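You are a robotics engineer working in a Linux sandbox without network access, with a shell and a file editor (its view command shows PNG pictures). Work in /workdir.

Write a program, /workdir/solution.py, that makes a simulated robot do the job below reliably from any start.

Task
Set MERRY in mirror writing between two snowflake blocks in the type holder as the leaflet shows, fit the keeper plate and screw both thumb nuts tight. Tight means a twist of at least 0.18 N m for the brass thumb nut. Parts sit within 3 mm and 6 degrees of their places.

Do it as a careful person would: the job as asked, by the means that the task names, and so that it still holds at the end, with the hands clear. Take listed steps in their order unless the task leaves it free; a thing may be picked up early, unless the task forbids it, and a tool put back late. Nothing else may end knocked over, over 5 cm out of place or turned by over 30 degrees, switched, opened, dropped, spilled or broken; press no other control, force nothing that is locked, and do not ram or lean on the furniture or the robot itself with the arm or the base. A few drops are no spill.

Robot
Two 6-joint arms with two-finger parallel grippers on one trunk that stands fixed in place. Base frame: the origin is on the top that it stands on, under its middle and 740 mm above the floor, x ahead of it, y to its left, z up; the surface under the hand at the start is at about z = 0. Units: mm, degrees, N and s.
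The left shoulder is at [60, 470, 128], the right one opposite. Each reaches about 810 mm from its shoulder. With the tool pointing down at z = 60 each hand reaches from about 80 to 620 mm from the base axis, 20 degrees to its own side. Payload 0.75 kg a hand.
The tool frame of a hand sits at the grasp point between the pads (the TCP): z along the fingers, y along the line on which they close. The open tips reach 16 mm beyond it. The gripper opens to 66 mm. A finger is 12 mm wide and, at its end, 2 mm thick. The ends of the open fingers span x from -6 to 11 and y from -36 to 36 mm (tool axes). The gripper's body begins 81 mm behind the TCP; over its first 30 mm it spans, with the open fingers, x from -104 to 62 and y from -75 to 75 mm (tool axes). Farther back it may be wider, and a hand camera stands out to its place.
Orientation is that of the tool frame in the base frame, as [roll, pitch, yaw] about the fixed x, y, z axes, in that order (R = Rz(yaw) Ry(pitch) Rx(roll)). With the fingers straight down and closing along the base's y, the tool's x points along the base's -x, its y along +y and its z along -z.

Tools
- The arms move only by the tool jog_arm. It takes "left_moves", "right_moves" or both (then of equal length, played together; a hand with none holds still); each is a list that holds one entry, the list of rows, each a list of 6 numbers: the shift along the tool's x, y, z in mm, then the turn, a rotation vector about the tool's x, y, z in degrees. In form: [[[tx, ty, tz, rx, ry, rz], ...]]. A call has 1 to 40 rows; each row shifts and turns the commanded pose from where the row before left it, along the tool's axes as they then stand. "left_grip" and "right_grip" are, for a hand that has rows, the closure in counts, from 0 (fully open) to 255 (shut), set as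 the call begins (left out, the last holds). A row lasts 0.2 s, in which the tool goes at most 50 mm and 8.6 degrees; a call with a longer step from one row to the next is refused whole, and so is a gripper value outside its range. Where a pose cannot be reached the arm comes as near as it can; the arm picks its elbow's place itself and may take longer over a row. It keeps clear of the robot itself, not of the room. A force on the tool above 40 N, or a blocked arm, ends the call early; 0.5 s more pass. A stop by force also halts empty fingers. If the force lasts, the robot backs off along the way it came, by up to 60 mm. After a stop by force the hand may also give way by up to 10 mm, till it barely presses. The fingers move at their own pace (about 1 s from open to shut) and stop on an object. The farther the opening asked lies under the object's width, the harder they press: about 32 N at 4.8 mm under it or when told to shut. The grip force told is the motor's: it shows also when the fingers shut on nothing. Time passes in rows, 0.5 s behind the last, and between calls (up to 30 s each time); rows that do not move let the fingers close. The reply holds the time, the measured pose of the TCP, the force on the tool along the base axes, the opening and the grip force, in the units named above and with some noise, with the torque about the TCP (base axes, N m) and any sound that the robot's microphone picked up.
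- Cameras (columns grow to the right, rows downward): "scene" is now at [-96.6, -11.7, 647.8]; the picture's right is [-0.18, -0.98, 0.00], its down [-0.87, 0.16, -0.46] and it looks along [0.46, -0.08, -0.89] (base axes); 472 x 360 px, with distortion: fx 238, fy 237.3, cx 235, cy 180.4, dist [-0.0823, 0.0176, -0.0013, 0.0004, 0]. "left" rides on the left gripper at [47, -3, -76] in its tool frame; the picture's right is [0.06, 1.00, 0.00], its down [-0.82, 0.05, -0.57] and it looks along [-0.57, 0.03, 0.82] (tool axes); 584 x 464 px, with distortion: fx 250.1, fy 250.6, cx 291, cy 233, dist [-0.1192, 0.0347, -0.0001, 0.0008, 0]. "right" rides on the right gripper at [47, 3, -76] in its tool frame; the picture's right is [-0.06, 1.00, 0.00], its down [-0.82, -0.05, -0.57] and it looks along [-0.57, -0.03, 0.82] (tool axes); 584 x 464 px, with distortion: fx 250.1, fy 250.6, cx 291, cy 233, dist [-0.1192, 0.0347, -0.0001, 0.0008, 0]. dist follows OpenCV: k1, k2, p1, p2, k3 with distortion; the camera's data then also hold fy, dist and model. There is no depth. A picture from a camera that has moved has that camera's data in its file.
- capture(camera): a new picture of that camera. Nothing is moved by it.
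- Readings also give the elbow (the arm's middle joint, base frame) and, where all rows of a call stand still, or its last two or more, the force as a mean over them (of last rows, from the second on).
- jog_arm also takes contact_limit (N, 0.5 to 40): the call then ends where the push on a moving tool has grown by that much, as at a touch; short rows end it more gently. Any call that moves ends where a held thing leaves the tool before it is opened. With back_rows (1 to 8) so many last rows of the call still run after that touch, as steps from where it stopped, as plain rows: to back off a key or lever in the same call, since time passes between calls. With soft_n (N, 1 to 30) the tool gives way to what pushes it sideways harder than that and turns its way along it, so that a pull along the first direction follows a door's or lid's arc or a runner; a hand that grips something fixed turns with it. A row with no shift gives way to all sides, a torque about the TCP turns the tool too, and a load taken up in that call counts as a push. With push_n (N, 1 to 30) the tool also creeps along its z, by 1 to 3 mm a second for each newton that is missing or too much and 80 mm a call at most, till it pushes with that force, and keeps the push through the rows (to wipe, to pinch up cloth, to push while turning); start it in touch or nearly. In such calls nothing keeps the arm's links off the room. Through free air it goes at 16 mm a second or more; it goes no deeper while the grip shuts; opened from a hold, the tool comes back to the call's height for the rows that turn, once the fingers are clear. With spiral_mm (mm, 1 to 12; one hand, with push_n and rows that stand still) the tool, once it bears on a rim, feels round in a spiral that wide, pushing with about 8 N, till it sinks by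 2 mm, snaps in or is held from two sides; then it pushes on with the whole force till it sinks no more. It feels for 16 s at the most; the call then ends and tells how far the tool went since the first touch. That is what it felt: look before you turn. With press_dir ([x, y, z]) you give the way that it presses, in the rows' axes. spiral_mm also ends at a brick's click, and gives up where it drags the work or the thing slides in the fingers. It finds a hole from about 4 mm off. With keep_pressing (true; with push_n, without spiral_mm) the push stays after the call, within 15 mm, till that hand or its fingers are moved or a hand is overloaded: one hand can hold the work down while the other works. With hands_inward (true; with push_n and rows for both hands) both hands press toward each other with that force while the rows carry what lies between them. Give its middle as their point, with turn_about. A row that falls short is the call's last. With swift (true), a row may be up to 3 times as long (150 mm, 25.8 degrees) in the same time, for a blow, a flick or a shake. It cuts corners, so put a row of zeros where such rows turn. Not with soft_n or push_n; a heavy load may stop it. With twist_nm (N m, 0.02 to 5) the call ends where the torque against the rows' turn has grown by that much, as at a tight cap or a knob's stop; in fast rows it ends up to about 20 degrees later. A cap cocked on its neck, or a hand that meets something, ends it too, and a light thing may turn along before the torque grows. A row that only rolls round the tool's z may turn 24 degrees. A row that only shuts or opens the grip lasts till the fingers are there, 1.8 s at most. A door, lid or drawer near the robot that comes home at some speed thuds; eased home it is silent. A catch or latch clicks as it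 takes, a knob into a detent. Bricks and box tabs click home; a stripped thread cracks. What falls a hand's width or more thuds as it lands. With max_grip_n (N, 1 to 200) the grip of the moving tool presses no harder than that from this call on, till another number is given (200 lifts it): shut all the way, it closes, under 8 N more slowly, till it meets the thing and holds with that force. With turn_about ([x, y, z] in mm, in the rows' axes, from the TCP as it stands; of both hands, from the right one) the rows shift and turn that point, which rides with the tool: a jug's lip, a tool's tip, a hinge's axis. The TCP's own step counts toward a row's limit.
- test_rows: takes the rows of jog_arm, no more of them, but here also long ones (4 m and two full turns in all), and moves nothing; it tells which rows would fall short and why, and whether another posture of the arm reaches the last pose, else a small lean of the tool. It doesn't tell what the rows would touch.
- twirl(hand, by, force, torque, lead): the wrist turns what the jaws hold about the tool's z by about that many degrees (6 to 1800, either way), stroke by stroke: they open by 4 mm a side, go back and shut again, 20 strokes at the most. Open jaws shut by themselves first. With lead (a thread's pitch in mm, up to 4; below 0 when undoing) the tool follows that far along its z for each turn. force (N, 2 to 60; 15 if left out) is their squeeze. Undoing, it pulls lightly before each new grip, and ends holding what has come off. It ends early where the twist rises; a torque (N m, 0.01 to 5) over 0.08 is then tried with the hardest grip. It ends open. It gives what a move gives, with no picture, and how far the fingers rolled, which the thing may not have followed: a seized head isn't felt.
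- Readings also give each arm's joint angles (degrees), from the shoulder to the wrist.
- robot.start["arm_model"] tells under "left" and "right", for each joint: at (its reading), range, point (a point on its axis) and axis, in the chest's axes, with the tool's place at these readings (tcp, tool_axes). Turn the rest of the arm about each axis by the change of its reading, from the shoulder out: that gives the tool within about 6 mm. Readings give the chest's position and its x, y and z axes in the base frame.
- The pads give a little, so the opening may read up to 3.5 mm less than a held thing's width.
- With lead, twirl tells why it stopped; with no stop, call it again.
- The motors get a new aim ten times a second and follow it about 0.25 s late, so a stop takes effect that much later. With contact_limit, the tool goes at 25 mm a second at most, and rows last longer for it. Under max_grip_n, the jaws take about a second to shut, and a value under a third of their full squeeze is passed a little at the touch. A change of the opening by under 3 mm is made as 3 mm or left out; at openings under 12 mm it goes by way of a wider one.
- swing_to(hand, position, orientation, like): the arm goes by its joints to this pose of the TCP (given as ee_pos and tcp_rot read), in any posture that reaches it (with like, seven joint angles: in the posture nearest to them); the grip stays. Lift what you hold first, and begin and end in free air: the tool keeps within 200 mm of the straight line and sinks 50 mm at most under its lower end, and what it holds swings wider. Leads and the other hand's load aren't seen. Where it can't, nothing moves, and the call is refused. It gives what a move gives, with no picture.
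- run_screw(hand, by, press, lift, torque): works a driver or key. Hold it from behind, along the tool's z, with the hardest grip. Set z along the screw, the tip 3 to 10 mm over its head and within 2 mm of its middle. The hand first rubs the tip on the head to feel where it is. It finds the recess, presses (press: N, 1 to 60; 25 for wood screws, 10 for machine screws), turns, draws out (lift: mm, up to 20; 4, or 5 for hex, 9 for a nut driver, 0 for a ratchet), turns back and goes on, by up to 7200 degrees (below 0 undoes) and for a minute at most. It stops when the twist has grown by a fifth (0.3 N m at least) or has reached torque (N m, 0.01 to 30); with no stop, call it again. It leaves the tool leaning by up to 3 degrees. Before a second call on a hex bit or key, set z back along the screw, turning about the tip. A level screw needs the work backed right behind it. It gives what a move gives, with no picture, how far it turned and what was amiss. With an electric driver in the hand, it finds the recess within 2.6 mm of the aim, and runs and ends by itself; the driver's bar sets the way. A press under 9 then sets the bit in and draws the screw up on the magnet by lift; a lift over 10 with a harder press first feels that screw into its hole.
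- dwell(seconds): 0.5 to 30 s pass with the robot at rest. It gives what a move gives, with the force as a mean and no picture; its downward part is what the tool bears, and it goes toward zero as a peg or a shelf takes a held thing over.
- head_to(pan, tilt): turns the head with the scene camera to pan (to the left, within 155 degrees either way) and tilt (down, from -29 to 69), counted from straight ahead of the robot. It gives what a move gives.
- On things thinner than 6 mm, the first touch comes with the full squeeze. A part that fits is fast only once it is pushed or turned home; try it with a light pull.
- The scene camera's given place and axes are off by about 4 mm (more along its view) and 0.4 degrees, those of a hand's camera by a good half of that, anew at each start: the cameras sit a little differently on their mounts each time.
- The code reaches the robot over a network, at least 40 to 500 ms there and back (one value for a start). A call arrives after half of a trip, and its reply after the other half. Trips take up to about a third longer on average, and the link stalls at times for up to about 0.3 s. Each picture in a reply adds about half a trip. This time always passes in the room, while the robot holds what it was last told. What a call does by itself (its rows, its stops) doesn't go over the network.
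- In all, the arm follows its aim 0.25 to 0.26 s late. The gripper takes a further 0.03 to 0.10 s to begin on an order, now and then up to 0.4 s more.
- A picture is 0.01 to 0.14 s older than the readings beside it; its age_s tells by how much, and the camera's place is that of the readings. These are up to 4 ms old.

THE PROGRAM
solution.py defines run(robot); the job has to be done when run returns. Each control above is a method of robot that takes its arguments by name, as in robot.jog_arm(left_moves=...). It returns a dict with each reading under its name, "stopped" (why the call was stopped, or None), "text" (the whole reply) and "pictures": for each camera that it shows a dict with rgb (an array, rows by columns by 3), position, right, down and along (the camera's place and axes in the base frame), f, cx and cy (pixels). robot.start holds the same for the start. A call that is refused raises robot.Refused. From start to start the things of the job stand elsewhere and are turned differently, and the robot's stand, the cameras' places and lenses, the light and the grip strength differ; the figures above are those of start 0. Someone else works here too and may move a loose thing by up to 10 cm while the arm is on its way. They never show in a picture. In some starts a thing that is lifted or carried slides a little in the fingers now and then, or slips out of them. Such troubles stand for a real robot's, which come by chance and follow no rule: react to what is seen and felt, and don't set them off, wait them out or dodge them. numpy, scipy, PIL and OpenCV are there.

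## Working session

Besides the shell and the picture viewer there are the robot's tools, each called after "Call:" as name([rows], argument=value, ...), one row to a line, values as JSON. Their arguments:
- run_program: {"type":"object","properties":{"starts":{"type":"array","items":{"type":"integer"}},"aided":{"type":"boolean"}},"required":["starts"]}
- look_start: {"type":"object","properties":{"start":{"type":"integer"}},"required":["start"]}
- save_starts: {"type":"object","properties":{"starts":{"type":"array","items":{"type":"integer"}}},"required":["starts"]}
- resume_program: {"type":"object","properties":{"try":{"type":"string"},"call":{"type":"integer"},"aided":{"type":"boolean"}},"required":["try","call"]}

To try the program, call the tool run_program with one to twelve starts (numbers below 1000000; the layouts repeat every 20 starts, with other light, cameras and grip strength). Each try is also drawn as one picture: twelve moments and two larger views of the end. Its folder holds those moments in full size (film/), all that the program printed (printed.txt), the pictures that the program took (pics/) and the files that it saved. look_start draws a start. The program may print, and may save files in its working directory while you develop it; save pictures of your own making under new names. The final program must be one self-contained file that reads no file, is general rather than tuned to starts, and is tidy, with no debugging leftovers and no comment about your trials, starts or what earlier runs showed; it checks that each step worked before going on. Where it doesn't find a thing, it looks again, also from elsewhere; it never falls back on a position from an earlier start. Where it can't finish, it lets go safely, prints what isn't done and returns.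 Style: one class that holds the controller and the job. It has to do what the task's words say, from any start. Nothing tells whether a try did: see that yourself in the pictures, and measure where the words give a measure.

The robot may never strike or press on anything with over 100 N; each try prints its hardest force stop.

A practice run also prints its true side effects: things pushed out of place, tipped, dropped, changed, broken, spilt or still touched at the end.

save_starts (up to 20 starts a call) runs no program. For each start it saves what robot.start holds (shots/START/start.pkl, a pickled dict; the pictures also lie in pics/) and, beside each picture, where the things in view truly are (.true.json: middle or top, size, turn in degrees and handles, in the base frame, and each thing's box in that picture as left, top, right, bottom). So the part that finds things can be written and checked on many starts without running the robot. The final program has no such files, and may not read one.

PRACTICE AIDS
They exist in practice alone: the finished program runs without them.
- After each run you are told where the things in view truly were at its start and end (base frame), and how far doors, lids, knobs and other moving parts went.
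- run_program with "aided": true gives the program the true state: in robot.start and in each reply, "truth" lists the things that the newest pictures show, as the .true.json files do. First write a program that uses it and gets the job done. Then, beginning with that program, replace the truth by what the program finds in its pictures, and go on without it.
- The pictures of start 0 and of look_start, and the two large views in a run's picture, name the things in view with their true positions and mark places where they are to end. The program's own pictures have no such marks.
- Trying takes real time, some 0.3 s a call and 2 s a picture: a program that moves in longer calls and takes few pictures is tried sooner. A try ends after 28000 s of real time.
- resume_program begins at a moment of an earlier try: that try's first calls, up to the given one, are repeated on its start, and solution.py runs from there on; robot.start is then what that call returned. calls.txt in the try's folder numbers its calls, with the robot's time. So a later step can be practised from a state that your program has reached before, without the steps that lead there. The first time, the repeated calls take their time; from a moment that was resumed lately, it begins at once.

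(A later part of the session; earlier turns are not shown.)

```bash
cd /workdir && cat src/*job*.py
```

```text
    # ------------------------------------------------------------------ getting ready

    def calibrate(self, arm):
        """Find the camera's place on its hand, from a picture of the fingers against the bare table."""
        best = 0.0
        self.set_gap(arm, FULL_GAP)
        for x, y, z, yaw in ((280, 460, 150, 0), (300, 490, 180, 20), (330, 440, 160, 60), (260, 420, 220, -20)):
            self.move(arm, np.linalg.inv(self.board) @ downward((x, arm.side * y, z), arm.side * yaw))
            mount, share = self.fit_mount(arm, self.view_of(self.robot.capture(camera=arm.name)["pictures"][arm.name]))
            self.say("calibrate", arm.name, share, offset(arm.told_mount, mount)[:3])
            if share > best:
                arm.mount, best = mount, share
            if best > 0.92:
                break
        if best < 0.6:
            raise RuntimeError(f"the {arm.name} camera does not show its fingers")

    def get_ready(self):
        """Put both hands aside, calibrate their cameras, and find the board and the plate, which may be in the way."""
        for arm in self.arms:
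            self.park(arm)
            self.calibrate(arm)
        for pan, tilt in ((0, 62), (-12, 55), (12, 68), (0, 48)):
            self.robot.head_to(pan=pan, tilt=tilt)
            board = self.find_board(self.view_of(self.robot.capture(camera="scene")["pictures"]["scene"]))
            if board is not None:
                self.board = board
                return self.search(PLATE)
        raise RuntimeError("the board is not in sight")

    # ------------------------------------------------------------------ loose parts

    @staticmethod
    def on_holder(part):
        return outside(part.pose[:2, 3], HOLDER_HALF) < 8

    def note_parts(self, view, kind, middle, reach):
        """Bring the list of loose parts up to date with those like this kind that lie around a point."""
        find = {PLATE: self.find_plates, NUT: self.find_nuts}.get(kind, self.find_blocks)
        seen = [part for part in find(view, middle, reach)
                if part.kind in (PLATE, FALLEN_NUT) or not self.on_holder(part)]
        self.loose = seen + [old for old in self.loose if all(apart(old.pose, new.pose) > 18 for new in seen)]
        return seen

    def survey(self, kind, place):
        """Look from above for parts like this kind around a place on the mat."""
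        x, y = np.clip(place, (-60, -250), (60, 250))
        arm = self.left if y > 0 else self.right
        self.set_gap(arm, FULL_GAP)
        self.travel(arm, downward((x, y + arm.side * 55, 170 if kind == PLATE else 140), arm.side * 90, 20))
        view = self.look(arm)
        if view.fixed:
            self.note_parts(view, kind, (x, y), 125)

    def search(self, kind):
        """A loose part of this kind, a fallen one first; if none is known, the mat is looked over place by place."""
        first = {PLATE: (60, -105), NUT: (0, -215)}.get(kind, (0, 215))
        places = sorted(plane((-60, -250), (60, 250), (120, 100)).reshape(-1, 2),
                        key=lambda place: np.linalg.norm(place - first))
        for place in (None, first, *places):
            if place is not None:
                self.survey(kind, place)
            found = [part for part in self.loose if part.kind == kind or (part.kind, kind) == (FALLEN_NUT, NUT)]
            if found:
                return min(found, key=lambda part: (part.kind != FALLEN_NUT, apart(part.pose, np.eye(4))))
        raise RuntimeError(f"the {kind} is not in sight")

    def forget(self, part):
        self.loose = [other for other in self.loose if other is not part]

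    def sight(self, arm, part, reach):
        """Look again at a part that the hand is about to take, and at what lies within reach of it."""
        view = self.look(arm)
        self.forget(part)
        if part.kind in (PLATE, *FALLEN) or self.on_holder(part):
            pose, score = self.fit_part(view, part.kind, part.pose, (4, 4, 3, 1, 1, 2), face_only=True)
            seen = [SimpleNamespace(kind=part.kind, pose=pose)] if score > 0.7 else []
        else:
            seen = self.note_parts(view, part.kind, part.pose[:2, 3], reach)
        for new in seen:
            if new.kind == SNOWFLAKE and abs(yaw_of(np.linalg.inv(part.pose) @ new.pose)) > 90:
                new.pose = new.pose @ upright(0, 0, 0, 180)
            if (new.kind == part.kind and apart(part.pose, new.pose) < 8
                    and abs(yaw_of(np.linalg.inv(part.pose) @ new.pose)) < 10):
                return new
        raise RuntimeError(f"the {part.kind} is no longer where it was seen")

    @staticmethod
    def grip_at(yaw, tilt, height):
        """The tool in a part's frame, with the pads on its middle and the fingertips at this height."""
        grip = downward((0, 0, 0), yaw, tilt)
        lowest = placed(grip, (TIP_X[int(tilt < 0)], 0, TIP_Z))
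        pad = placed(grip, (np.mean(TIP_X), 0, TIP_Z - 6 - max(-height, 0) / 2))
        return nudged(grip, (-pad[0], -pad[1], height - lowest[2]))

    def grips(self, arm, part):
        """The grips with which an arm can fit a part, and then all that will lift it; the best come first."""
        ahead = arm.side * 90
        if part.kind == NUT:
            fitting = [downward((0, 0, TIP_Z + 3), ahead + turn) for turn in (0, 45, -45, 90, -90, 135, -135, 180)]
            return fitting, fitting
        if part.kind == PLATE:
            ground = RIM_Z + 0.5 if self.on_holder(part) else MAT_Z
            height = max(-9.0, ground + 1 - part.pose[2, 3])
            return [self.grip_at(ahead, tilt, height) for tilt in (15, 22, 0) if lean_of(part.pose) < 8], []
        height = FOOT_TOP + 2.5
        return ([self.grip_at(ahead, tilt, height) for tilt in (20, 12)],
                [self.grip_at(ahead + turn, tilt, height) for tilt in (20, 10, 0) for turn in (0, 180, 90, -90)])

    def clearance(self, part, points):
        """The least level distance from some points to what else stands on the board and is as high."""
        halves = {PLATE: PLATE_HALF, NUT: (NUT_RADIUS, NUT_RADIUS), FALLEN_NUT: (NUT_RADIUS, NUT_RADIUS)}
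        things = [(other.pose, halves.get(other.kind, BODY_HALF), np.inf) for other in self.loose if other is not part]
        things += [(upright(*middle, 0), half, RIM_Z + 1) for middle, half in FIXTURES]
        if part.kind in FALLEN:
            things += [(upright(*middle, 0), half, top + 1) for middle, half, top in SET_LINE]
        return min(outside(placed(np.linalg.inv(upright(*pose[:3, 3], yaw_of(pose))), points), half)
                   .min(where=points[:, 2] < top, initial=np.inf) for pose, half, top in things)

    def finger_room(self, part, tool):
        """How far the fingers, opened for a part, stay from all else."""
        gap = OPENINGS[part.kind]
        fingers = placed(tool, [(x, side * (gap / 2 + y), TIP_Z - 12) for x in (-4, 3, 11)
                                for side in (-1, 1) for y in (0, 8)])
        fingers[:, 2] = placed(tool, [(x, 0, TIP_Z) for x in TIP_X])[:, 2].min()
        return self.clearance(part, fingers)

    def can_go(self, arm, tool):
        """Whether the arm well reaches this pose and the way up from it, clear of the leaflet and the trunk."""
        hand = placed(tool, HAND)
        return ((hand[:, 0] < LEAFLET_X + LEAFLET_LEAN * hand[:, 2] - 6).all()
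                and np.linalg.norm(placed(self.board, hand)[:, :2], axis=1).min() > TRUNK_RADIUS
                and all(self.reaches(arm, nudged(tool, (0, -arm.side * 10, up))) for up in (0, 55)))

    def has_room(self, arm, part, tool, spare=3.0):
        """Whether the arm can go to this pose, with the hand clear of all but the part."""
        hand = placed(tool, HAND)
        return (self.finger_room(part, tool) > spare
                and self.clearance(part, hand[hand[:, 2] < STUD_TOP + 5] * (1, 1, 0)) > 18 and self.can_go(arm, tool))

    def free_spots(self, part, room=34, step=10):
        """The places on the mat with this much room around them, from the nearest to a part on."""
        spots = [upright(*spot, MAT_Z) for spot in plane((-110, -280), (110, 280), step).reshape(-1, 2)]
        return (spot for spot in sorted(spots, key=lambda spot: apart(spot, part.pose))
                if self.clearance(part, spot[None, :3, 3]) > room)

    def plan_shift(self, arm, part):
        """An arm, its grip and a free spot to bring a part to, so that this arm can fit it from there."""
        fitting = self.grips(arm, part)[0][0]
        for hand in sorted(self.arms, key=lambda hand: hand is not arm):
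            for grip in self.grips(hand, part)[1]:
                if self.has_room(hand, part, part.pose @ grip):
                    for spot in self.free_spots(part):
                        if self.has_room(arm, part, spot @ fitting) and self.has_room(hand, part, spot @ grip):
                            return hand, grip, spot
        self.forget(part)
        raise RuntimeError(f"there is no room to grip the {part.kind}")

    def take(self, arm, part, grip, back):
        """Grip a part and measure how it sits in the hand; back is where it may be put down."""
        self.set_gap(arm, OPENINGS[part.kind])
        self.travel(arm, nudged(part.pose @ grip, (0, 0, 50)))
        part = self.sight(arm, part, 70)
        if self.finger_room(part, part.pose @ grip) < 0:
            raise RuntimeError(f"something is in the way beside the {part.kind}")
        self.move(arm, nudged(part.pose @ grip, (0, 0, 22)))
        part = self.sight(arm, part, 12)
        self.forget(part)
        self.move(arm, nudged(part.pose @ grip, (0, 0, 4)), 10)
        self.steer(arm, part.pose @ grip)
        self.set_gap(arm, 0)
        view = self.look(arm)
        spread = (2, 2, 1 if part.kind in (PLATE, NUT) else 0, 0, 0, 3)
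        pose, score = self.fit_part(view, part.kind, part.pose, spread, self.on_holder(part))
        self.say("grip", part.kind, arm.gap, view.fixed, score, offset(view.tool, pose @ grip))
        if score < 0.6 or not self.grips_width(arm, part.kind):
            raise RuntimeError(f"the fingers have missed the {part.kind}")
        held = np.linalg.inv(view.tool) @ pose
        arm.load = SimpleNamespace(kind=part.kind, held=held, face=held, back=back)
        arm.load.face = self.face_in_hand(arm, view)

    @staticmethod
    def grips_width(arm, kind):
        return GAPS[kind][0] < arm.gap < GAPS[kind][1]

    def face_in_hand(self, arm, view):
        """The pose, in the tool's frame, in which the held part's upper face is seen."""
        spread = {PLATE: (2, 2, 3, 2, 1, 1), NUT: (1, 1, 3, 1, 1, 0)}.get(arm.load.kind, (1, 2, 3, 0, 0, 1))
        best = 0.0, None
        for aside, slide in product((0, -2.5, 2.5), (0, 3, 6, 9)):
            guess = nudged(view.tool @ frame((aside, 0, 0)) @ arm.load.face, (0, 0, -slide))
            pose, score = self.fit_part(view, arm.load.kind, guess, spread, True)
            best = max(best, (score, pose), key=lambda fit: fit[0])
            if score > 0.75:
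                break
        self.say("   face", arm.gap, view.fixed, best[0], slide, None if best[1] is None else offset(view.tool @ arm.load.face, best[1]))
        if best[0] < 0.55 or not self.grips_width(arm, arm.load.kind):
            raise RuntimeError(f"the {arm.load.kind} has slipped")
        return np.linalg.inv(view.tool) @ best[1]

    def check_hold(self, arm):
        """Look how the part now sits in the hand; gives its pose."""
        load = arm.load
        face = self.face_in_hand(arm, self.look(arm))
        load.held, load.face = face @ np.linalg.inv(load.face) @ load.held, face
        return self.tool(arm) @ load.held

    @staticmethod
    def holding(arm, pose):
        """The tool's pose that puts the held part at this pose."""
        return pose @ np.linalg.inv(arm.load.held)

    def release(self, arm):
        self.set_gap(arm, OPENINGS[arm.load.kind])
        arm.load = None

    def put_down(self, arm, check=True):
        """Stand the held part on the place that was kept for it."""
        load = arm.load
        self.travel(arm, self.holding(arm, nudged(load.back, (0, 0, 26))))
        if check:
            self.check_hold(arm)
        self.move(arm, self.holding(arm, nudged(load.back, (0, 0, 4))), 10)
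        self.steer(arm, self.holding(arm, load.back))
        self.release(arm)
        self.loose.append(SimpleNamespace(kind=load.kind, pose=load.back))

    def shift(self, arm, part):
        """Move a part to a free spot on the mat from which this arm can fit it."""
        hand, grip, spot = self.plan_shift(arm, part)
        self.say("shift", part.kind, hand.name, offset(np.eye(4), part.pose), spot[:2, 3])
        self.take(hand, part, grip, spot)
        self.put_down(hand)

    def examine(self, nut):
        """Look at a fallen nut from three sides, and find how it lies."""
        views, above = [], nudged(upright(*nut.pose[:2, 3], 0), (0, 0, TRAVEL_Z + 10))
        for arm in sorted(self.arms, key=lambda arm: -arm.side * above[1, 3]):
            for turn in (0, 90, -90, 180, 45, -45, 135, -135):
                tool = above @ downward((0, 0, 0), arm.side * 90 + turn) @ frame((45, 0, 0))
                if len(views) < 3 and self.can_go(arm, tool):
                    self.set_gap(arm, FULL_GAP)
                    self.travel(arm, tool)
                    views += [view for view in [self.look(arm)] if view.fixed]
        nut.pose, score = self.fit_fallen_nut(views, nut.pose) if len(views) > 1 else (nut.pose, 0)
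        self.say("examine", len(views), score, placed(nut.pose, (0, 0, 7.5)), lean_of(nut.pose), nut_bottom(nut.pose))
        if score < 0.8:
            self.forget(nut)
            raise RuntimeError("the fallen thumb nut cannot be made out")
        nut.pose[2, 3] += max(MAT_Z - nut_bottom(nut.pose), 0)

    def turning_grips(self, pose):
        """The tool's poses on a fallen nut, the best first, each with the tilt that brings the nut nearest to upright.

        Those without a tilt only serve to lay it in a better place.
        """
        lean, heading = lean_of(pose), np.degrees(np.arctan2(pose[1, 2], pose[0, 2]))
        head, bottom = placed(pose, NUT_HEAD), nut_bottom(pose)
        if lean > 155:
            ways = [(yaw, *TILTS) for yaw in range(0, 360, 20)]
        else:
            ways = [(heading, tilt, max(tilt - lean, TILTS[1])) for tilt in (TILTS[0], 25, 17) if lean > 25]
        ways += [(heading + turn, 0, 0) for turn in range(0, 360, 90 if 25 < lean < 155 else 10)]
        for aside, depth, (yaw, tilt, last_tilt) in product((0, 2.5, -2.5), (9, 5, 2, 0), ways):
            grip = self.grip_at(yaw, tilt, max(head[2] - bottom - depth, 1.5))
            yield upright(*head[:2], bottom) @ grip @ frame((aside, 0, 0)), last_tilt

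    def place_for(self, arm, nut, grip, tilt):
        """Where an arm can leave a fallen nut with its hand at this tilt, so that it can be gripped again, or None."""
        spots = (spot for spot in self.free_spots(nut, 45, 27.5) if spot[0, 3] < 40)
< truncated lines 272-293 >
...o a quarter turn nearer to upright, and look at it again."""
        self.examine(nut)
        arm, grip, back = self.plan_turn(nut)
        self.say("turn", arm.name, lean_of(nut.pose @ grip), lean_of(back), back[:3, 3], yaw_of(nut.pose @ grip @ frame(turn=(0, 180, 0))))
        self.take(arm, nut, grip, back)
        self.put_down(arm, check=False)
        self.forget(self.loose[-1])
        self.survey(NUT, back[:2, 3])

    def lay_back(self, arm, plate):
        """Take a plate that lies aslant or hemmed in by one long side, through its window, and lay it on its rests."""
        self.forget(plate)
        plate.kind, roll, holds = FALLEN_PLATE, -np.degrees(np.arcsin(plate.pose[2, 0])), []
        for side, slant, depth in product((-1, 1), (roll, roll / 2), np.arange(0, 7.1, 0.5)):
            bar = side * (PLATE_HALF[0] + WINDOW_HALF[0]) / 2, 0, PLATE_THICK / 2
            grip = frame(bar, (0, -slant, 0)) @ self.grip_at(arm.side * 90, 0, -depth)
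            tips = placed(plate.pose @ grip, [(x, y, TIP_Z) for x in TIP_X for y in (-13, 13)])
            if tips[:, 2].min() > MAT_Z + 0.5 and self.has_room(arm, plate, plate.pose @ grip, 0.5):
                holds.append((depth - 6 * abs(np.sin(np.radians(slant))), slant, grip))
        if not holds:
            raise RuntimeError("there is no room to grip the fallen keeper plate")
        _, slant, grip = max(holds, key=lambda hold: hold[0])
        self.say("lay back", offset(np.eye(4), plate.pose), _, slant, grip[:3, 3])
        height = REST_Z + 1 + PLATE_HALF[0] * abs(np.sin(np.radians(slant)))
        self.take(arm, plate, grip, frame((*RESTS, height), (0, slant, 0)))
        self.move(arm, nudged(self.tool(arm), (0, 0, 75)), 10)
        self.put_down(arm, check=False)
        self.forget(self.loose[-1])

    def fetch(self, arm, kind, goal):
        """Get a part of this kind into the hand, with a grip that suits its goal."""
        for _ in range(6):
            part = self.search(kind)
            if part.kind == FALLEN_NUT:
                self.turn_up(part)
                continue
            if kind in (SNOWFLAKE, PLATE) and abs(yaw_of(part.pose)) > 90:
                part.pose = part.pose @ upright(0, 0, 0, 180)
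            for grip in self.grips(arm, part)[0]:
                if self.has_room(arm, part, part.pose @ grip) and self.has_room(arm, part, goal @ grip):
                    return self.take(arm, part, grip, part.pose)
            if kind == PLATE:
                self.lay_back(arm, part)
            else:
                self.shift(arm, part)
        raise RuntimeError(f"the {kind} cannot be gripped as it is needed")

    def free_hands(self):
        """Put down what a hand still holds, lift the hands clear, and look where a lost part has gone."""
        for arm in self.arms:
            if arm.load and self.grips_width(arm, arm.load.kind):
                self.put_down(arm, check=False)
            lost, arm.load, tool = arm.load, None, self.tool(arm)
            if arm.shut:
                self.set_gap(arm, np.clip(arm.gap + 14, OPENINGS[SNOWFLAKE], FULL_GAP))
            if tool[2, 3] < TRAVEL_Z - 5:
                self.move(arm, nudged(tool, (0, 0, TRAVEL_Z - tool[2, 3])))
            if lost:
                self.survey({FALLEN_PLATE: PLATE, FALLEN_NUT: NUT}.get(lost.kind, lost.kind), tool[:2, 3])

    # ------------------------------------------------------------------ the blocks

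    @staticmethod
    def entering(x, y, z, lean=ENTRY_LEAN):
        """A block's pose as it leans toward the robot, its lower edge at height z."""
        return frame((x - FOOT_HALF[0], y, z), (0, -lean, 0)) @ frame((FOOT_HALF[0], 0, 0))

    def insert_block(self, arm, slot):
        """Dip the held block's near edge into the holder, draw it to the wall till it sinks in, and slide it home."""
        def at(*place):
            return self.holding(arm, self.entering(*place))

        def short_of(*place):
            return offset(at(*place), self.tool(arm))

        entry = min(slot + 2.5, SLOTS[-1])
        self.travel(arm, at(3, slot + 5, 44))
        self.check_hold(arm)
        for _ in range(4):
            self.move(arm, at(3.5, slot + 3.5, 26), 10)
            self.check_hold(arm)
            self.steer(arm, at(3, entry, RIM_Z + 2.5), (1.2, 0.8, 1.5, 1.5, 1.2, 0.5))
            self.say("  over", short_of(3, entry, RIM_Z + 2.5))
            for _ in range(3):
                self.steer(arm, at(2.5, entry, RIM_Z - 3.5))
                self.say("  dip ", short_of(0, entry, FLOOR_Z))
                if short_of(0, entry, RIM_Z)[2] < -1.5:
                    break
            for _ in range(5):
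                self.steer(arm, at(-0.8, entry, FLOOR_Z - 0.5))
                self.say("  wall", short_of(0, entry, FLOOR_Z))
                if short_of(0, entry, FLOOR_Z)[0] < 0.5 and short_of(0, entry, FLOOR_Z)[2] < 1.2:
                    break
            self.check_hold(arm)
            miss = short_of(0, slot, FLOOR_Z)
            self.say("  seen", miss)
            if abs(miss[0]) < 1.2 and miss[2] < 2:
                self.steer(arm, at(0, slot, FLOOR_Z + 0.5), (2, 0.6, 2, 9, 9, 9))
                self.say("  slid", short_of(0, slot, FLOOR_Z))
                return self.release(arm)
        raise RuntimeError(f"the {arm.load.kind} does not go into the holder")

    def read_line(self, expected):
        """How many blocks stand rightly in the holder, counted from its start, and what else stands on it."""
        best = -1, []
        for x, y, z in ((0, 5, 100), (-25, 0, 115), (25, 10, 115)):
            self.travel(self.left, downward((x, y, z), 90, 20))
            view = self.look(self.left)
            blocks = list(filter(self.on_holder, self.find_blocks(view, (0, 0), np.array([40, 95]), FLOOR_Z)))
            self.say("line", view.fixed, [(b.kind[:2], round(b.score, 2), *offset(np.eye(4), b.pose)[[0, 1, 5]].round(1).tolist()) for b in sorted(blocks, key=lambda b: b.pose[1, 3])])
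            count = 0
            for kind, slot in zip(LINE, SLOTS):
                right = [block for block in blocks if block.kind == kind
                         and abs(block.pose[0, 3]) < 1.6 and abs(block.pose[1, 3] - slot) < 2
                         and abs(wrapped(yaw_of(block.pose), 180 if kind == SNOWFLAKE else 360)) < 3]
                if not right:
                    break
                count, blocks = count + 1, [block for block in blocks if block is not right[0]]
            if view.fixed and (count, -len(blocks)) > (best[0], -len(best[1])):
                best = count, blocks
            if best[0] >= expected and not best[1]:
                break
        if best[0] < 0:
            raise RuntimeError("the holder cannot be made out")
        return best

    def set_line(self):
        """Set block after block; one that stands wrongly on the holder is taken off first."""
        for _ in range(3 * len(LINE)):
            self.count, strays = self.read_line(self.count)
            if strays:
                self.shift(self.left, max(strays, key=lambda block: block.pose[1, 3]))
            elif self.count == len(LINE):
                return
            else:
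                self.fetch(self.left, LINE[self.count], upright(0, SLOTS[self.count], FLOOR_Z))
                self.insert_block(self.left, SLOTS[self.count])
                self.count += 1
        raise RuntimeError("the blocks do not stay in their places")

    # ------------------------------------------------------------------ the plate and the nuts

    def slip_over_studs(self, arm, y, holes):
        """Bring the held part's holes over the studs and let it down a little way on them."""
        top, free_turn = upright(0, y, STUD_TOP), (1, 2, 0.25) if len(holes) > 1 else (2, 2, 180)
        self.travel(arm, self.holding(arm, nudged(top, (0, 0, 18))))
        self.check_hold(arm)
        for aim in ((0, 0), (0, 0), (1, 0), (-1, 0), (0, 1), (0, -1)):
            self.move(arm, self.holding(arm, nudged(top, (*aim, 5))), 10)
            lowering, stalls, height = False, 0, np.inf
            for _ in range(12):
                pose = self.check_hold(arm)
                misses = placed(pose, holes) - placed(top, holes) - (*aim, 0)
                stalls = stalls + 1 if lowering and misses[:, 2].max() > height - 1 else 0
                height = misses[:, 2].max()
                self.say("  holes", misses.round(1).tolist(), lowering, stalls)
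                if height < -4:
                    return
                if stalls > 4:
                    break
                lowering = lowering or np.linalg.norm(misses[:, :2], axis=1).max() < 0.8
                error = offset(pose, nudged(top, (*aim, 2)))
                if lowering:
                    error[2:5] = -3.5 * (stalls < 2), 0, 0
                self.nudge(arm, error[:3], error[3:] * (np.abs(error[3:]) > free_turn))
        raise RuntimeError(f"the {arm.load.kind} does not go over the studs")

    def plate_on_holder(self, arm):
        """The pose of the plate where it lies on the holder or hangs on the studs, or None."""
        self.travel(arm, downward((0, -10, 120), arm.side * 90, 20))
        view = self.look(arm)
        if not view.fixed:
            raise RuntimeError("the holder cannot be made out")
        pose, score = max((self.fit_part(view, PLATE, upright(0, 0, z), (2, 2, 3, 2, 2, 1))
                           for z in np.linspace(REST_Z, STUD_TOP, 4)), key=lambda fit: fit[1])
        self.say("plate", score, offset(upright(0, 0, REST_Z), pose))
        return pose if score > 0.7 else None

    def fit_plate(self):
        """Lay the plate over the studs; where it does not sink onto the holder, it is lifted and laid anew."""
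        arm = self.right
        for _ in range(4):
            pose = self.plate_on_holder(arm)
            if pose is not None:
                self.loose = [part for part in self.loose if part.kind != PLATE]
                if (np.abs(offset(upright(0, 0, REST_Z), pose)) < (2, 2, 1.5, 1, 3, 1.5)).all():
                    return
                self.loose.append(SimpleNamespace(kind=PLATE, pose=pose))
            self.fetch(arm, PLATE, upright(0, 0, REST_Z + 12))
            self.slip_over_studs(arm, 0, [(0, -STUD_Y, 0), (0, STUD_Y, 0)])
            for _ in range(3):
                plate = (self.tool(arm) @ arm.load.held)[:3, 3]
                fall = min(placed(self.tool(arm), (TIP_X[0], 0, TIP_Z))[2] - RIM_Z - 2, plate[2] - REST_Z)
                if fall > 1.5:
                    self.nudge(arm, (*-plate[:2], -min(fall, 5)))
            self.say("  release", offset(np.eye(4), self.tool(arm) @ arm.load.held))
            self.release(arm)
        raise RuntimeError("the keeper plate does not lie on the holder")

    def nut_on_stud(self, arm, y):
        """The pose of the nut that the hand's camera shows on a stud, or None."""
        view = self.look(arm)
        pose, score = max((self.fit_part(view, NUT, upright(0, y, z), (1, 1, 3, 0, 0, 0)) for z in (25, 30, 35)),
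                          key=lambda fit: fit[1])
        self.say("  nut", view.fixed, score, pose[:3, 3], "tool", view.tool[:3, 3])
        return pose if score > 0.55 and apart(pose, upright(0, y, 0)) < 2.5 else None

    def tighten(self, arm, goal):
        """Turn on in small steps while the wrist and the grip allow; True once the mean twist meets the goal."""
        twists = [0.0] * 3
        while arm.spin * arm.joints[5] < STROKE_START + STROKE + 55 and self.grips_width(arm, NUT):
            twists.append(self.roll(arm, 3)[1])
            self.say("    twist", twists[-1], goal, arm.joints[5])
            if np.mean(twists[-4:]) >= goal:
                return True
        return False

    def screw_nut(self, arm, y):
        """Run a nut down its stud stroke by stroke, and tighten it beyond the twist that the idle strokes took."""
        idle = [0.0]
        for _ in range(16):
            self.roll(arm, STROKE_START - arm.spin * arm.joints[5], 23)
            nut = self.nut_on_stud(arm, y)
            if nut is None:
                raise RuntimeError("the thumb nut is not on its stud")
            centred = self.tool(arm)
            centred[:3, 3] = *nut[:2, 3], SCREW_Z
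            self.steer(arm, centred, (1.3, 1.3, 2, 9, 9, 9))
            self.set_gap(arm, 0)
            if not self.grips_width(arm, NUT):
                raise RuntimeError("the fingers have missed the thumb nut on its stud")
            if nut[2, 3] > REST_Z + PLATE_THICK + 3.5:
                self.nudge(arm, (0, 0, -1.5))
            stopped, twist = self.roll(arm, STROKE, twist_nm=0.1)
            self.say("  stroke", stopped, twist, arm.gap, arm.joints[5])
            if not stopped:
                idle.append(twist)
            tight = stopped and self.tighten(arm, TIGHT + np.clip(np.median(idle), 0, 0.12))
            self.set_gap(arm, OPENINGS[NUT])
            if tight:
                nut = self.nut_on_stud(arm, y)
                if nut is not None and nut[2, 3] < REST_Z + PLATE_THICK + 2:
                    return
        raise RuntimeError("the thumb nut does not come tight on the plate")

    def fit_nut(self, arm):
        """Put a nut on the stud at this arm's side, unless one is there, and screw it tight."""
        y = arm.side * STUD_Y
        self.set_gap(arm, OPENINGS[NUT])
        self.travel(arm, downward((0, y, SCREW_Z + 20), arm.side * 90))
        if self.nut_on_stud(arm, y) is None:
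            self.fetch(arm, NUT, upright(0, y, REST_Z + PLATE_THICK))
            self.slip_over_studs(arm, y, [(0, 0, 0)])
            self.release(arm)
        self.screw_nut(arm, y)

    # ------------------------------------------------------------------ the job

    def say(self, *words):
        pass

    def persist(self, step):
        """Carry out a step, and begin it anew where something goes wrong; True if it is done."""
        for _ in range(12):
            try:
                self.free_hands()
                step()
                return True
            except Exception as trouble:
                print(f"Trouble: {trouble}")
                self.say("TROUBLE", trouble if isinstance(trouble, RuntimeError) else __import__("traceback").format_exc())
        return False

    def run(self):
        steps = {"finding the board": self.get_ready, "setting the blocks": self.set_line,
                 "fitting the keeper plate": self.fit_plate,
                 "tightening the right thumb nut": lambda: self.fit_nut(self.right),
                 "tightening the left thumb nut": lambda: self.fit_nut(self.left)}
        left = list(steps)
        while left and self.persist(steps[left[0]]):
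            left.pop(0)
        self.persist(lambda: [self.park(arm) for arm in self.arms if not arm.parked])
        print("Not done: " + ", ".join(left) if left else "Done.")
        self.say("END", left)


def run(robot):
    TypeSetter(robot).run()
```

```bash
cd /workdir && cat src/a_head.py src/c_init.py src/d_arm.py
```

```text
"""Set MERRY in mirror writing in the type holder, fit the keeper plate, tighten both thumb nuts.

Poses are 4 x 4 matrices in mm and degrees. Unless a name says otherwise they are given in the
board frame: its origin lies on the table under the middle of the holder, x points away from the
robot and y runs along the holder. A part's own frame has its origin in the middle of its underside.
The hand cameras fix themselves on the grid that is printed on the board's mat.
"""
from itertools import product
from types import SimpleNamespace

import cv2
import numpy as np
from scipy import ndimage
from scipy.optimize import least_squares
from scipy.spatial.transform import Rotation

# The board and the holder.
MAT_HALF, MAT_Z = np.array([145.0, 310.0]), 8.0
GRID_PITCH, GRID_ORIGIN = 20.0, np.array([4.78, -0.13])
HOLDER_HALF, RIM_Z, FLOOR_Z = np.array([32.0, 135.0]), 19.4, 14.0
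STUD_Y, STUD_TOP = 112.0, 44.0
RESTS = 105.0, -40.0

# What is fixed to the board, as middles and half sizes: the holder, its stops and the plate's rests.
FIXTURES = [((0, 0), HOLDER_HALF), ((0, 130), (42, 15)), ((0, -130), (42, 15)),
            ((105, 55), (20, 6)), ((105, -135), (20, 6))]

# The parts.
BODY_HALF, FOOT_HALF = np.array([11.0, 10.8]), np.array([15.0, 10.8])
FOOT_TOP, FACE_TOP, GLYPH_TOP = 6.0, 21.3, 23.0
PLATE_HALF, WINDOW_HALF = np.array([24.0, 128.0]), np.array([12.0, 78.5])
PLATE_THICK, HOLE_RADIUS, REST_Z = 5.0, 3.75, 20.0
NUT_RADIUS, NUT_FLATS, NUT_BORE, NUT_HEIGHT = 13.7, 13.1, 3.2, 15.0
COLLAR_RADIUS, COLLAR_HEIGHT, NUT_HEAD = 8.0, 5.0, (0, 0, 10.0)

# What a fallen part may lie on or against, as middles, half sizes and tops: the plate, the blocks and the studs.
SET_LINE = [((0, 0), PLATE_HALF, REST_Z + PLATE_THICK), ((0, 0), WINDOW_HALF, FLOOR_Z + GLYPH_TOP),
            ((0, STUD_Y), (3, 3), STUD_TOP), ((0, -STUD_Y), (3, 3), STUD_TOP)]

# The mirrored letters as strokes through points (right, up) on a block's face.
STROKES = {
    "M": [[(-6.9, -7), (-6.9, 7), (0, -2.8), (6.9, 7), (6.9, -7)]],
    "E": [[(-4.6, 7.3), (4.6, 7.3), (4.6, -7.3), (-4.6, -7.3)], [(4.6, 0), (-3, 0)]],
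    "R": [[(4.8, -7.2), (4.8, 7.2), (-2.2, 7.2), (-4.8, 5.2), (-4.8, 2.1), (-2.5, 0), (4.8, 0)],
          [(0, 0), (-5.2, -7.2)]],
    "Y": [[(-5.7, 7.1), (0, -0.4), (5.7, 7.1)], [(0, -0.4), (0, -7.1)]],
    "N": [[(-5.4, 7), (-5.4, -7), (5.4, 7), (5.4, -7)]],
    "L": [[(4.4, 7.3), (4.4, -7.3), (-4.7, -7.3)]],
}
SNOWFLAKE, PLATE, NUT = "snowflake", "keeper plate", "thumb nut"
FALLEN = FALLEN_PLATE, FALLEN_NUT = "fallen keeper plate", "fallen thumb nut"
LINE = [SNOWFLAKE, "M", "E", "R", "R", "Y", SNOWFLAKE]

# A finger in the tool frame: its tip's height and ends, and how it grows per mm behind the tip.
TIP_Z, TIP_X, WIDENS, THICKENS = 16.0, (-1.9, 8.6), 0.17, 0.53
FULL_GAP = 66.0


def frame(position=(0, 0, 0), turn=(0, 0, 0)):
    """The pose with this position and this rotation vector."""
    pose = np.eye(4)
    pose[:3, :3] = cv2.Rodrigues(np.radians(np.asarray(turn, float)))[0]
    pose[:3, 3] = position
    return pose


def upright(x, y, z, yaw=0.0):
    return frame((x, y, z), (0, 0, yaw))


def downward(position, yaw, tilt=0.0):
    """A tool pose with the fingers down, tilted so that the camera swings over the tips."""
    return frame(position, (0, 0, yaw)) @ frame(turn=(0, 180 + tilt, 0))


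def nudged(pose, shift=(0, 0, 0), turn=(0, 0, 0)):
    """The pose shifted, and turned about its own origin, along the axes it is given in."""
    moved = frame(pose[:3, 3] + shift, turn)
    moved[:3, :3] = moved[:3, :3] @ pose[:3, :3]
    return moved


def offset(pose, goal):
    """The shift and turn that nudge a pose onto a goal, as six numbers."""
    turn = Rotation.from_matrix(goal[:3, :3] @ pose[:3, :3].T).as_rotvec(degrees=True)
    return np.r_[goal[:3, 3] - pose[:3, 3], turn]


def placed(pose, points):
    return np.asarray(points, float) @ pose[:3, :3].T + pose[:3, 3]


def apart(one, other):
    """The level distance between two poses."""
    return np.linalg.norm(one[:2, 3] - other[:2, 3])


def yaw_of(pose):
    return np.degrees(np.arctan2(pose[1, 0] - pose[0, 1], pose[0, 0] + pose[1, 1]))


def lean_of(pose):
    return np.degrees(np.arccos(np.clip(pose[2, 2], -1, 1)))


def wrapped(value, period=360.0):
    return (value + period / 2) % period - period / 2


def outside(points, half):
    """How far points lie outside a centred rectangle; below zero inside."""
    return np.maximum(np.abs(points[..., 0]) - half[0], np.abs(points[..., 1]) - half[1])


def outline(polygons, z):
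    """Points every few millimetres along closed polygons at height z, with their tangents."""
    points, tangents = [], []
    for corners in polygons:
        for start, end in zip(corners, np.roll(corners, -1, axis=0)):
            length = np.linalg.norm(end - start)
            shares = np.linspace(0, 1, int(length / 3.5) + 3)[1:-1, None]
            points.append(start + shares * (end - start))
            tangents.append(np.tile((end - start) / length, (len(shares), 1)))
    points, tangents = np.vstack(points), np.vstack(tangents)
    return np.c_[points, np.full(len(points), z)], np.c_[tangents, np.zeros(len(points))]


def rectangle(half):
    return np.array([(1, 1), (-1, 1), (-1, -1), (1, -1)]) * half


def polygon(radius, sides):
    angles = np.arange(sides) * 2 * np.pi / sides
    return radius * np.c_[np.cos(angles), np.sin(angles)]


def nut_bottom(pose):
    """The height of a nut's lowest point, however it leans."""
    rims = (COLLAR_RADIUS, 0), (NUT_FLATS, COLLAR_HEIGHT), (NUT_FLATS, NUT_HEIGHT)
    return pose[2, 3] + min(z * pose[2, 2] - radius * np.hypot(*pose[:2, 2]) for radius, z in rims)


def nut_pose(head, heading, lean):
    """The pose of a nut with the middle of its head at a point, leaning toward a heading."""
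    return upright(*head, heading) @ frame(turn=(0, lean, 0)) @ frame(np.negative(NUT_HEAD))


def plane(low, high, step):
    """A grid of (x, y) points, x along the rows."""
    axes = [np.arange(a, b + c / 2, c) for a, b, c in zip(low, high, np.broadcast_to(step, 2))]
    return np.stack(np.meshgrid(*axes, indexing="ij"), axis=-1)


def settle(pose, misfit, spread, scale, anchor=None, rounds=6):
    """Robust least squares on a pose, held to its anchor by the spread of each of its six freedoms."""
    anchor = pose if anchor is None else anchor
    spread = np.asarray(spread, float)
    free = np.flatnonzero(spread)
    for _ in range(rounds):
        now = misfit(pose)
        slopes = np.array([(misfit(pose @ frame(step[:3], step[3:])) - now) / 0.05
                           for step in 0.05 * np.eye(6)[free]])
        weights = 1 / (scale ** 2 + now ** 2)
        pull = offset(np.eye(4), np.linalg.inv(pose) @ anchor)[free]
        hold = 1 / spread[free] ** 2
        step = np.zeros(6)
        step[free] = np.linalg.solve((slopes * weights) @ slopes.T + np.diag(hold),
                                     hold * pull - slopes @ (weights * now))
        pose = pose @ frame(step[:3], step[3:])
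        if np.abs(step).max() < 0.01:
            break
    return pose


# Friction: how far a joint's command leads it while it slides, and the share of that lost to sagging.
SLACK = np.array([0.1, 0.2, 0.45, 0.12, 0.24, 0.15])
SLACK_PER_MM, SAG, STICK = np.array([0, 0.0019, 0, 0, 0, 0]), np.array([0, 0.75, 0, 0, 0, 0]), 0.92

# How far the board's first place, the joints' readings and the arm's bending may be off.
BOARD_DOUBT, JOINT_DOUBT, FLEX = (6, 6, 2, 0.6), 2.0, np.array([1, 1, 1, 0.3, 0.3, 0.3])

# What the hand keeps clear of: the leaflet that leans behind the board, and the robot's trunk.
TRAVEL_Z, LEAFLET_X, LEAFLET_LEAN, TRUNK_RADIUS = 80.0, 168.0, 0.36, 70.0
HAND = np.array([(x, y, z) for x in np.linspace(-104, 62, 5) for y in np.linspace(-75, 75, 5) for z in (-111, -81)]
                + [(*point, -200) for point in polygon(55, 8)])

# Where the blocks go along the holder, and how a block leans while its foot enters.
SLOTS = (-66.3, -44.5, -22.8, -1.1, 20.6, 42.3, 65.2)
ENTRY_LEAN = 6.0

# The least and the greatest gap of the fingers when they hold a part, and how far they open for it.
GAPS = {**dict.fromkeys([*STROKES, SNOWFLAKE], (17.5, 24.0)), PLATE: (43.5, 50), NUT: (22.5, 29),
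        FALLEN_PLATE: (7, 16), FALLEN_NUT: (8, 32)}
OPENINGS = {**dict.fromkeys([*STROKES, SNOWFLAKE], 36.0), PLATE: 66.0, NUT: 42.0, FALLEN_PLATE: 23.0, FALLEN_NUT: 42.0}

# How far the hand can tilt either way with its fingertips on the mat.
TILTS = 35.0, -43.0

# Screwing: the tool's height, the last joint's angle where a stroke begins, the stroke, the net twist in N m.
SCREW_Z, STROKE_START, STROKE, TIGHT = 46.0, -160.0, 270.0, 0.27


class TypeSetter:
    """The controller of both arms and their cameras, and the job that they do."""

    def __init__(self, robot):
        self.robot = robot
        self.loose, self.count = [], 0
        self.board = np.eye(4)
        self.left, self.right = self.new_arm("left", slice(4, 10)), self.new_arm("right", slice(10, 16))
        self.arms = self.left, self.right
        self.errors, self.doubt = np.zeros(16), np.diag(np.r_[BOARD_DOUBT, np.full(12, JOINT_DOUBT)] ** 2)
        self.fields = {kind: self.glyph_field(kind) for kind in [*STROKES, SNOWFLAKE]}
        bore, hole = polygon(NUT_BORE, 16)[::-1], polygon(HOLE_RADIUS, 16)[::-1]
        self.edges = {NUT: outline([polygon(NUT_RADIUS, 48), bore], NUT_HEIGHT),
                      PLATE: outline([rectangle(PLATE_HALF), rectangle(WINDOW_HALF)[::-1],
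                                      hole + (0, STUD_Y), hole - (0, STUD_Y)], PLATE_THICK)}
        rim, mouth = outline([polygon(NUT_RADIUS, 48)], NUT_HEIGHT - COLLAR_HEIGHT), outline([bore], NUT_HEIGHT)
        self.head_down = np.concatenate([rim, mouth], axis=1)

    # ------------------------------------------------------------------ the arms

    def new_arm(self, name, share):
        start = self.robot.start
        model = start["arm_model"][name]
        used = [i for i, (low, high) in enumerate(model["range"]) if high > low]
        chest, home = frame(start["chest position"]), frame(model["tcp"])
        chest[:3, :3] = np.transpose(start["chest axes"])
        home[:3, :3] = Rotation.from_matrix(np.transpose(model["tool_axes"])).as_matrix()
        axes = np.array(model["axis"])[used] @ chest[:3, :3].T
        arm = SimpleNamespace(name=name, share=share, used=used, home=chest @ home, rest=np.array(model["at"])[used],
                              axes=axes / np.linalg.norm(axes, axis=1, keepdims=True),
                              points=placed(chest, np.array(model["point"])[used]),
                              limits=np.array(model["range"])[used].T, bias=np.zeros(6), fixed=False,
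                              side=np.sign(model["point"][0][1]), parked=False, shut=False, load=None,
                              spin=np.sign(axes[5] @ (chest @ home)[:3, 2]))
        self.read(arm, start)
        self.relax(arm)
        told = self.forward(arm, arm.joints)[0]
        arm.mount = arm.told_mount = np.linalg.inv(told) @ self.view_of(start["pictures"][name]).pose
        return arm

    @staticmethod
    def forward(arm, joints):
        """The tool's pose in the base frame, and how it moves per degree of each joint."""
        link, axes, points = np.eye(4), [], []
        for axis, point, turn in zip(arm.axes, arm.points, joints - arm.rest):
            axes.append(link[:3, :3] @ axis)
            points.append(placed(link, point))
            link = link @ frame(point, axis * turn) @ frame(-point)
        pose = link @ arm.home
        return pose, np.hstack([np.radians(np.cross(axes, pose[:3, 3] - points)), axes]).T

    def inverse(self, arm, pose, joints):
        """The joint angles, near the given ones, for a tool pose in the base frame, or None."""
        for _ in range(40):
            now, slopes = self.forward(arm, joints)
            step = np.linalg.lstsq(slopes, offset(now, pose), rcond=None)[0]
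            joints = joints + step * min(1, 15 / (np.abs(step).max() + 1e-9))
            if np.abs(step).max() < 1e-3:
                return joints if np.abs(offset(now, pose)).max() < 0.1 else None
        return None

    def read(self, arm, reply):
        pose = frame(reply[arm.name + "_ee_pos"])
        pose[:3, :3] = Rotation.from_euler("xyz", reply[arm.name + "_tcp_rot"], degrees=True).as_matrix()
        told = np.array(reply[arm.name + "_joint angles"])[arm.used]
        joints = self.inverse(arm, pose, told)
        arm.joints = told if joints is None else joints
        arm.gap = reply[arm.name + "_finger_gap"]

    def tool(self, arm):
        """Where the tool truly is: the joints as read, corrected by the camera's last fix."""
        return np.linalg.inv(self.board) @ self.forward(arm, arm.joints + arm.bias)[0]

    def joints_for(self, arm, pose):
        """The joint readings at which the tool has this pose, or None where that is out of reach."""
        goal = self.board @ pose
        shoulder = goal[:2, 3] - arm.points[0, :2]
        home = arm.home[:2, 3] - arm.points[0, :2]
        swing = np.degrees(np.arctan2(*shoulder[::-1]) - np.arctan2(*home[::-1])) * arm.axes[0, 2]
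        seed = np.array([arm.rest[0] + swing, 25, 75, 0, 80, 0])
        seed[5] = wrapped(yaw_of(goal @ np.linalg.inv(self.forward(arm, seed)[0])) * arm.axes[5, 2])
        joints = self.inverse(arm, goal, seed)
        if joints is None:
            return None
        joints = wrapped(joints - arm.bias)
        return joints if ((joints > arm.limits[0]) & (joints < arm.limits[1])).all() else None

    def reaches(self, arm, pose):
        """Whether the arm has this pose well away from its joints' ends and from a stretched elbow or wrist."""
        joints = self.joints_for(arm, pose)
        return (joints is not None and joints[2] > 15 and joints[4] > 12
                and np.abs(joints - arm.limits).min() > 4)

    def slack(self, arm, joints):
        """Half the play that friction leaves in each joint; the shoulder's grows with the reach."""
        reach = np.linalg.norm(self.forward(arm, joints)[0][:2, 3] - arm.points[0, :2])
        return SLACK + SLACK_PER_MM * reach

    def command_for(self, arm, joints, lead):
        return self.forward(arm, joints + lead - SAG * self.slack(arm, joints))[0]

    def jog(self, arm, commands, **options):
        """Send the command through these poses of the base frame, as rows of the tool's motion."""
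        rows = []
        for goal in commands:
            start, change = arm.command, offset(arm.command, goal)
            count = int(max(np.linalg.norm(change[:3]) / 45, np.linalg.norm(change[3:]) / 8)) + 1
            for share in np.arange(1, count + 1) / count:
                after = nudged(start, share * change[:3], share * change[3:])
                rows.append(offset(np.eye(4), np.linalg.inv(arm.command) @ after).round(6).tolist())
                arm.command = after
        rows.append([0.0] * 6)
        for first in range(0, len(rows), 40):
            reply = self.robot.jog_arm(**{arm.name + "_moves": [rows[first:first + 40]]}, **options)
            self.read(arm, reply)
            if reply["stopped"]:
                self.relax(arm)
                raise RuntimeError(reply["stopped"])

    def relax(self, arm):
        """Take the command to be where the arm is, as after a motion that the robot ended itself."""
        arm.lead = np.zeros(6)
        arm.command = self.command_for(arm, arm.joints, arm.lead)

    def move(self, arm, pose, pace=25.0):
        """Go straight to a pose, easing in and out; pace is the mean mm per row.

        The command leads each joint by its slack, so that all joints start and turn back together.
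        """
        goal = self.joints_for(arm, pose)
        if goal is None:
            raise RuntimeError(f"the {arm.name} arm cannot reach {np.round(pose[:3, 3])}")
        start, end = (self.forward(arm, joints)[0][:3, 3] for joints in (arm.joints, goal))
        count = int(max(np.linalg.norm(end - start) / pace, np.abs(goal - arm.joints).max() / 5)) + 1
        arm.command = self.command_for(arm, arm.joints, arm.lead)
        last, commands = arm.joints, []
        for share in (1 - np.cos(np.arange(1, count + 1) * np.pi / count)) / 2:
            joints = arm.joints + share * (goal - arm.joints)
            between = self.forward(arm, joints)[0]
            between[:3, 3] = start + share * (end - start)
            straight = self.inverse(arm, between, joints)
            joints = joints if straight is None else straight
            slack = self.slack(arm, joints)
            moving = np.abs(joints - last) > 0.15 * slack
            arm.lead = np.where(moving, np.sign(joints - last) * slack, arm.lead)
            last = np.where(moving, joints, last)
            commands.append(self.command_for(arm, last, arm.lead))
        self.jog(arm, commands)

    def nudge(self, arm, shift, turn=(0, 0, 0)):
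        """Shift the tool by some millimetres, allowing for the joints that will stick.

        The robot follows a turn of its command only in steps, so exact moves are made without one.
        """
        shift, turn = (self.board[:3, :3] @ way for way in (shift, turn))
        before, slack = arm.joints, self.slack(arm, arm.joints)
        slopes = self.forward(arm, before)[1]

        def leads(step):
            return arm.lead + np.linalg.solve(slopes, np.r_[step, turn])

        def misfit(step):
            moved = leads(step) - arm.lead - STICK * (np.clip(leads(step), -slack, slack) - arm.lead)
            return np.r_[(slopes[:3] @ moved - shift) * (1, 1, 0.4), 0.07 * (step - shift)]

        step = least_squares(misfit, shift).x
        lead = leads(step)
        self.jog(arm, [nudged(arm.command, step, turn)])
        moved = arm.joints - before
        slid = (np.abs(moved) > 0.1 + 0.2 * slack) & (moved * lead > 0)
        arm.lead = np.where(slid, np.sign(moved) * slack, np.clip(lead - moved, -slack, slack))

    def steer(self, arm, pose, tolerance=None):
        """Nudge the tool onto a near pose; with a tolerance for each freedom, until it is met."""
        for _ in range(1 if tolerance is None else 6):
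            error = offset(self.tool(arm), pose)
            if tolerance is None:
                self.nudge(arm, error[:3])
            elif (np.abs(error) < tolerance).all():
                break
            else:
                self.nudge(arm, error[:3], error[3:] * (np.abs(error) > tolerance)[3:])

    def travel(self, arm, pose):
        """Go to a pose over the top of all that stands on the board, with the other arm out of the way."""
        for other in self.arms:
            if other is not arm and arm.parked and not other.parked:
                self.park(other)
        arm.parked = False
        for point in (self.tool(arm), pose):
            if point[2, 3] < TRAVEL_Z - 5:
                self.move(arm, nudged(point, (0, 0, TRAVEL_Z - point[2, 3])))
        self.move(arm, pose)

    def park(self, arm):
        self.travel(arm, np.linalg.inv(self.board) @ downward((300, arm.side * 450, 200), 0))
        arm.parked = True

    def roll(self, arm, angle, step=15.0, **options):
        """Turn the last joint alone; gives whether it was stopped, and the twist that it then exerts."""
        count = int(abs(angle) / step) + 1
        rows = [[0.0] * 5 + [angle / count]] * count + [[0.0] * 6] * 4
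        reply = self.robot.jog_arm(**{arm.name + "_moves": [rows]}, **options)
        self.read(arm, reply)
        arm.command = arm.command @ frame(turn=(0, 0, angle))
        if reply["stopped"]:
            self.relax(arm)
        axis = self.forward(arm, arm.joints)[0][:3, 2]
        return bool(reply["stopped"]), -axis @ reply[arm.name + "_wrist_torque"]

    def set_gap(self, arm, gap):
        arm.shut = gap == 0
        self.jog(arm, [], **{arm.name + "_grip": round(255 * (1 - gap / FULL_GAP))})

    def learn(self, arm, tool):
        """Share out what a fix shows between the board's place and the offsets of the arm's joints."""
        read, slopes = self.forward(arm, arm.joints + self.errors[arm.share])
        seen = self.board @ tool
        effect = np.zeros((6, len(self.errors)))
        effect[:, arm.share], effect[:3, :3] = slopes, -np.eye(3)
        effect[:, 3] = -np.r_[np.radians(np.cross((0, 0, 1), seen[:3, 3] - self.board[:3, 3])), 0, 0, 1]
        gain = self.doubt @ effect.T @ np.linalg.inv(effect @ self.doubt @ effect.T + np.diag(FLEX ** 2))
        step = gain @ offset(read, seen)
        self.errors += step
        self.doubt -= gain @ effect @ self.doubt
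        self.board = nudged(self.board, step[:3], (0, 0, step[3]))
        joints = self.inverse(arm, self.board @ tool, arm.joints)
        arm.bias, arm.fixed = self.errors[arm.share].copy() if joints is None else joints - arm.joints, True

    def look(self, arm):
        """Take a picture with the hand's camera and correct the arm's pose by it.

        Where the mat's grid is too faint, more pictures are averaged.
        """
        shots = []
        for count in (1, 3):
            shots += [self.robot.capture(camera=arm.name)["pictures"][arm.name] for _ in range(count)]
            view = self.view_of({**shots[-1], "rgb": np.mean([shot["rgb"] for shot in shots], axis=0)})
            guess = view.pose = self.tool(arm) @ arm.mount
            self.hide_fingers(view, arm)
            view.fixed = self.fix_on_grid(view, wide=not arm.fixed)
            if view.fixed:
                self.learn(arm, view.pose @ np.linalg.inv(arm.mount))
                break
            view.pose = guess
        view.tool = self.tool(arm)
        return view
```

```bash
cd /workdir && sed -n 268,296p src/e_job.py; ls runs | tail -30; grep -n -A25 "TEST DROP" runs/031_start0/out.txt | cut -c1-220 | head -60
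```

```text
    def place_for(self, arm, nut, grip, tilt):
        """Where an arm can leave a fallen nut with its hand at this tilt, so that it can be gripped again, or None."""
        spots = (spot for spot in self.free_spots(nut, 45, 27.5) if spot[0, 3] < 40)
        for spot, turn in product(spots, (0, 45, -45, 90, -90, 135, -135, 180)):
            back = spot @ self.grip_at(arm.side * 90 + turn, tilt, 0) @ np.linalg.inv(grip)
            tips = placed(back @ grip, [(x, 0, TIP_Z) for x in TIP_X])[:, 2].min()
            back[2, 3] += MAT_Z - min(nut_bottom(back), tips - 1)
            again = next(self.turning_grips(back))[0]
            if self.has_room(arm, nut, back @ grip) and any(self.has_room(hand, nut, again) for hand in self.arms):
                return back
        return None

    def plan_turn(self, nut):
        """An arm, its grip on a fallen nut, and the pose on the mat to leave the nut in."""
        for spare, (tool, tilt), arm in product((3, 1.5, 0.3), self.turning_grips(nut.pose), self.arms):
            if self.has_room(arm, nut, tool, spare):
                grip = np.linalg.inv(nut.pose) @ tool
                back = self.place_for(arm, nut, grip, tilt)
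                if back is not None:
                    return arm, grip, back
        self.forget(nut)
        raise RuntimeError("there is no room to grip the fallen thumb nut")

    def turn_up(self, nut):
        """Lay a fallen nut on a free spot of the mat, up to a quarter turn nearer to upright, and look at it again."""
        self.examine(nut)
        arm, grip, back = self.plan_turn(nut)
        self.say("turn", arm.name, lean_of(nut.pose @ grip), lean_of(back), back[:3, 3], yaw_of(nut.pose @ grip @ frame(turn=(0, 180, 0))))
028_start65
028_start66
028_start67
028_start68
028_start69
028_start70
028_start71
028_start72
028_start73
028_start74
028_start75
029_start42
030_start0
030_start1
030_start11
030_start2
030_start3
030_start4
030_start5
030_start6
030_start7
030_start8
031_start0
031_start1
031_start14
031_start18
031_start2
031_start4
031_start5
031_start7
105:[272 v65] TEST DROP at [ 25.9 -10.1  73.1   0.   -0.4  -0.1]
106-[275 v65] TEST truth [([33.0, -12.0, 27.0], -4, 33, [8.0, 45.0])]
107-[275 v65] TROUBLE test drop
108-[279 v66] plates 20.00 0 0.56183547 [((0.69), array([ 31., -16., -20.,  -1.,   4.,  -4.]))]
109-[279 v66] plates 8.00 0 0.6368215 [((0.7), array([ 31., -22., -19.,  -1.,   5.,  -4.]))]
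110-[279 v66] plates 16 20 0.67676765 [((0.95), array([30., -9., 25.,  0., 33., -4.])), ((0.62), array([ 33., -10.,  18.,  -2., -31.,  -4.]))]
111-[281 v67] plate 0.43 [-1.5 -4.5 25.8  9.2  3.  -1.4]
112-[281 v67] TROUBLE there is no room to grip the fallen keeper plate
113-[283 v68] plate 0.45 [-1.9 -5.7 26.   9.7  2.5 -1.3]
114-[286 v69] plates 20.00 0 0.43368775 [((0.73), array([30., -8., 10.,  2.,  1., -5.]))]
115-[286 v69] plates 8.00 0 0.45723867 [((0.74), array([30., -8.,  9.,  2.,  2., -5.]))]
116-[286 v69] plates 16 20 0.4557338 [((0.98), array([30., -8., 24.,  0., 33., -4.])), ((0.69), array([ 32.,  -8.,  19.,   1., -10.,  -5.]))]
117-[286 v69] TROUBLE there is no room to grip the fallen keeper plate
118-[288 v70] plate 0.41 [-1.5 -5.3 24.6  9.3  4.4 -1.4]
119-[291 v71] plates 20.00 0 0.43984333 [((0.74), array([30., -8., 11.,  1.,  1., -5.]))]
120-[291 v71] plates 8.00 0 0.46003354 [((0.74), array([30., -8., 10.,  1.,  2., -5.]))]
121-[291 v71] plates 16 20 0.45454544 [((0.98), array([30., -8., 24., -0., 33., -4.])), ((0.71), array([32., -8., 21.,  1., -8., -5.]))]
122-[291 v71] TROUBLE there is no room to grip the fallen keeper plate
123-[293 v72] plate 0.43 [-1.5 -6.4 24.2  9.7  4.3 -1.4]
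124-[296 v73] plates 20.00 0 0.43648574 [((0.73), array([31., -8., 13.,  2.,  1., -5.]))]
125-[296 v73] plates 8.00 0 0.45947456 [((0.74), array([31., -8., 12.,  2.,  2., -5.]))]
126-[296 v73] plates 16 20 0.4480095 [((0.98), array([30., -8., 24.,  0., 32., -4.])), ((0.71), array([33., -8., 21.,  2., -6., -5.]))]
127-[296 v73] TROUBLE there is no room to grip the fallen keeper plate
128-[298 v74] plate 0.44 [-1.6 -5.6 24.7  9.4  3.5 -1.4]
129-[301 v75] plates 20.00 0 0.44264132 [((0.75), array([30., -8., 12.,  1.,  1., -5.]))]
130-[301 v75] plates 8.00 0 0.45947456 [((0.75), array([30., -8., 11.,  1.,  2., -5.]))]
```

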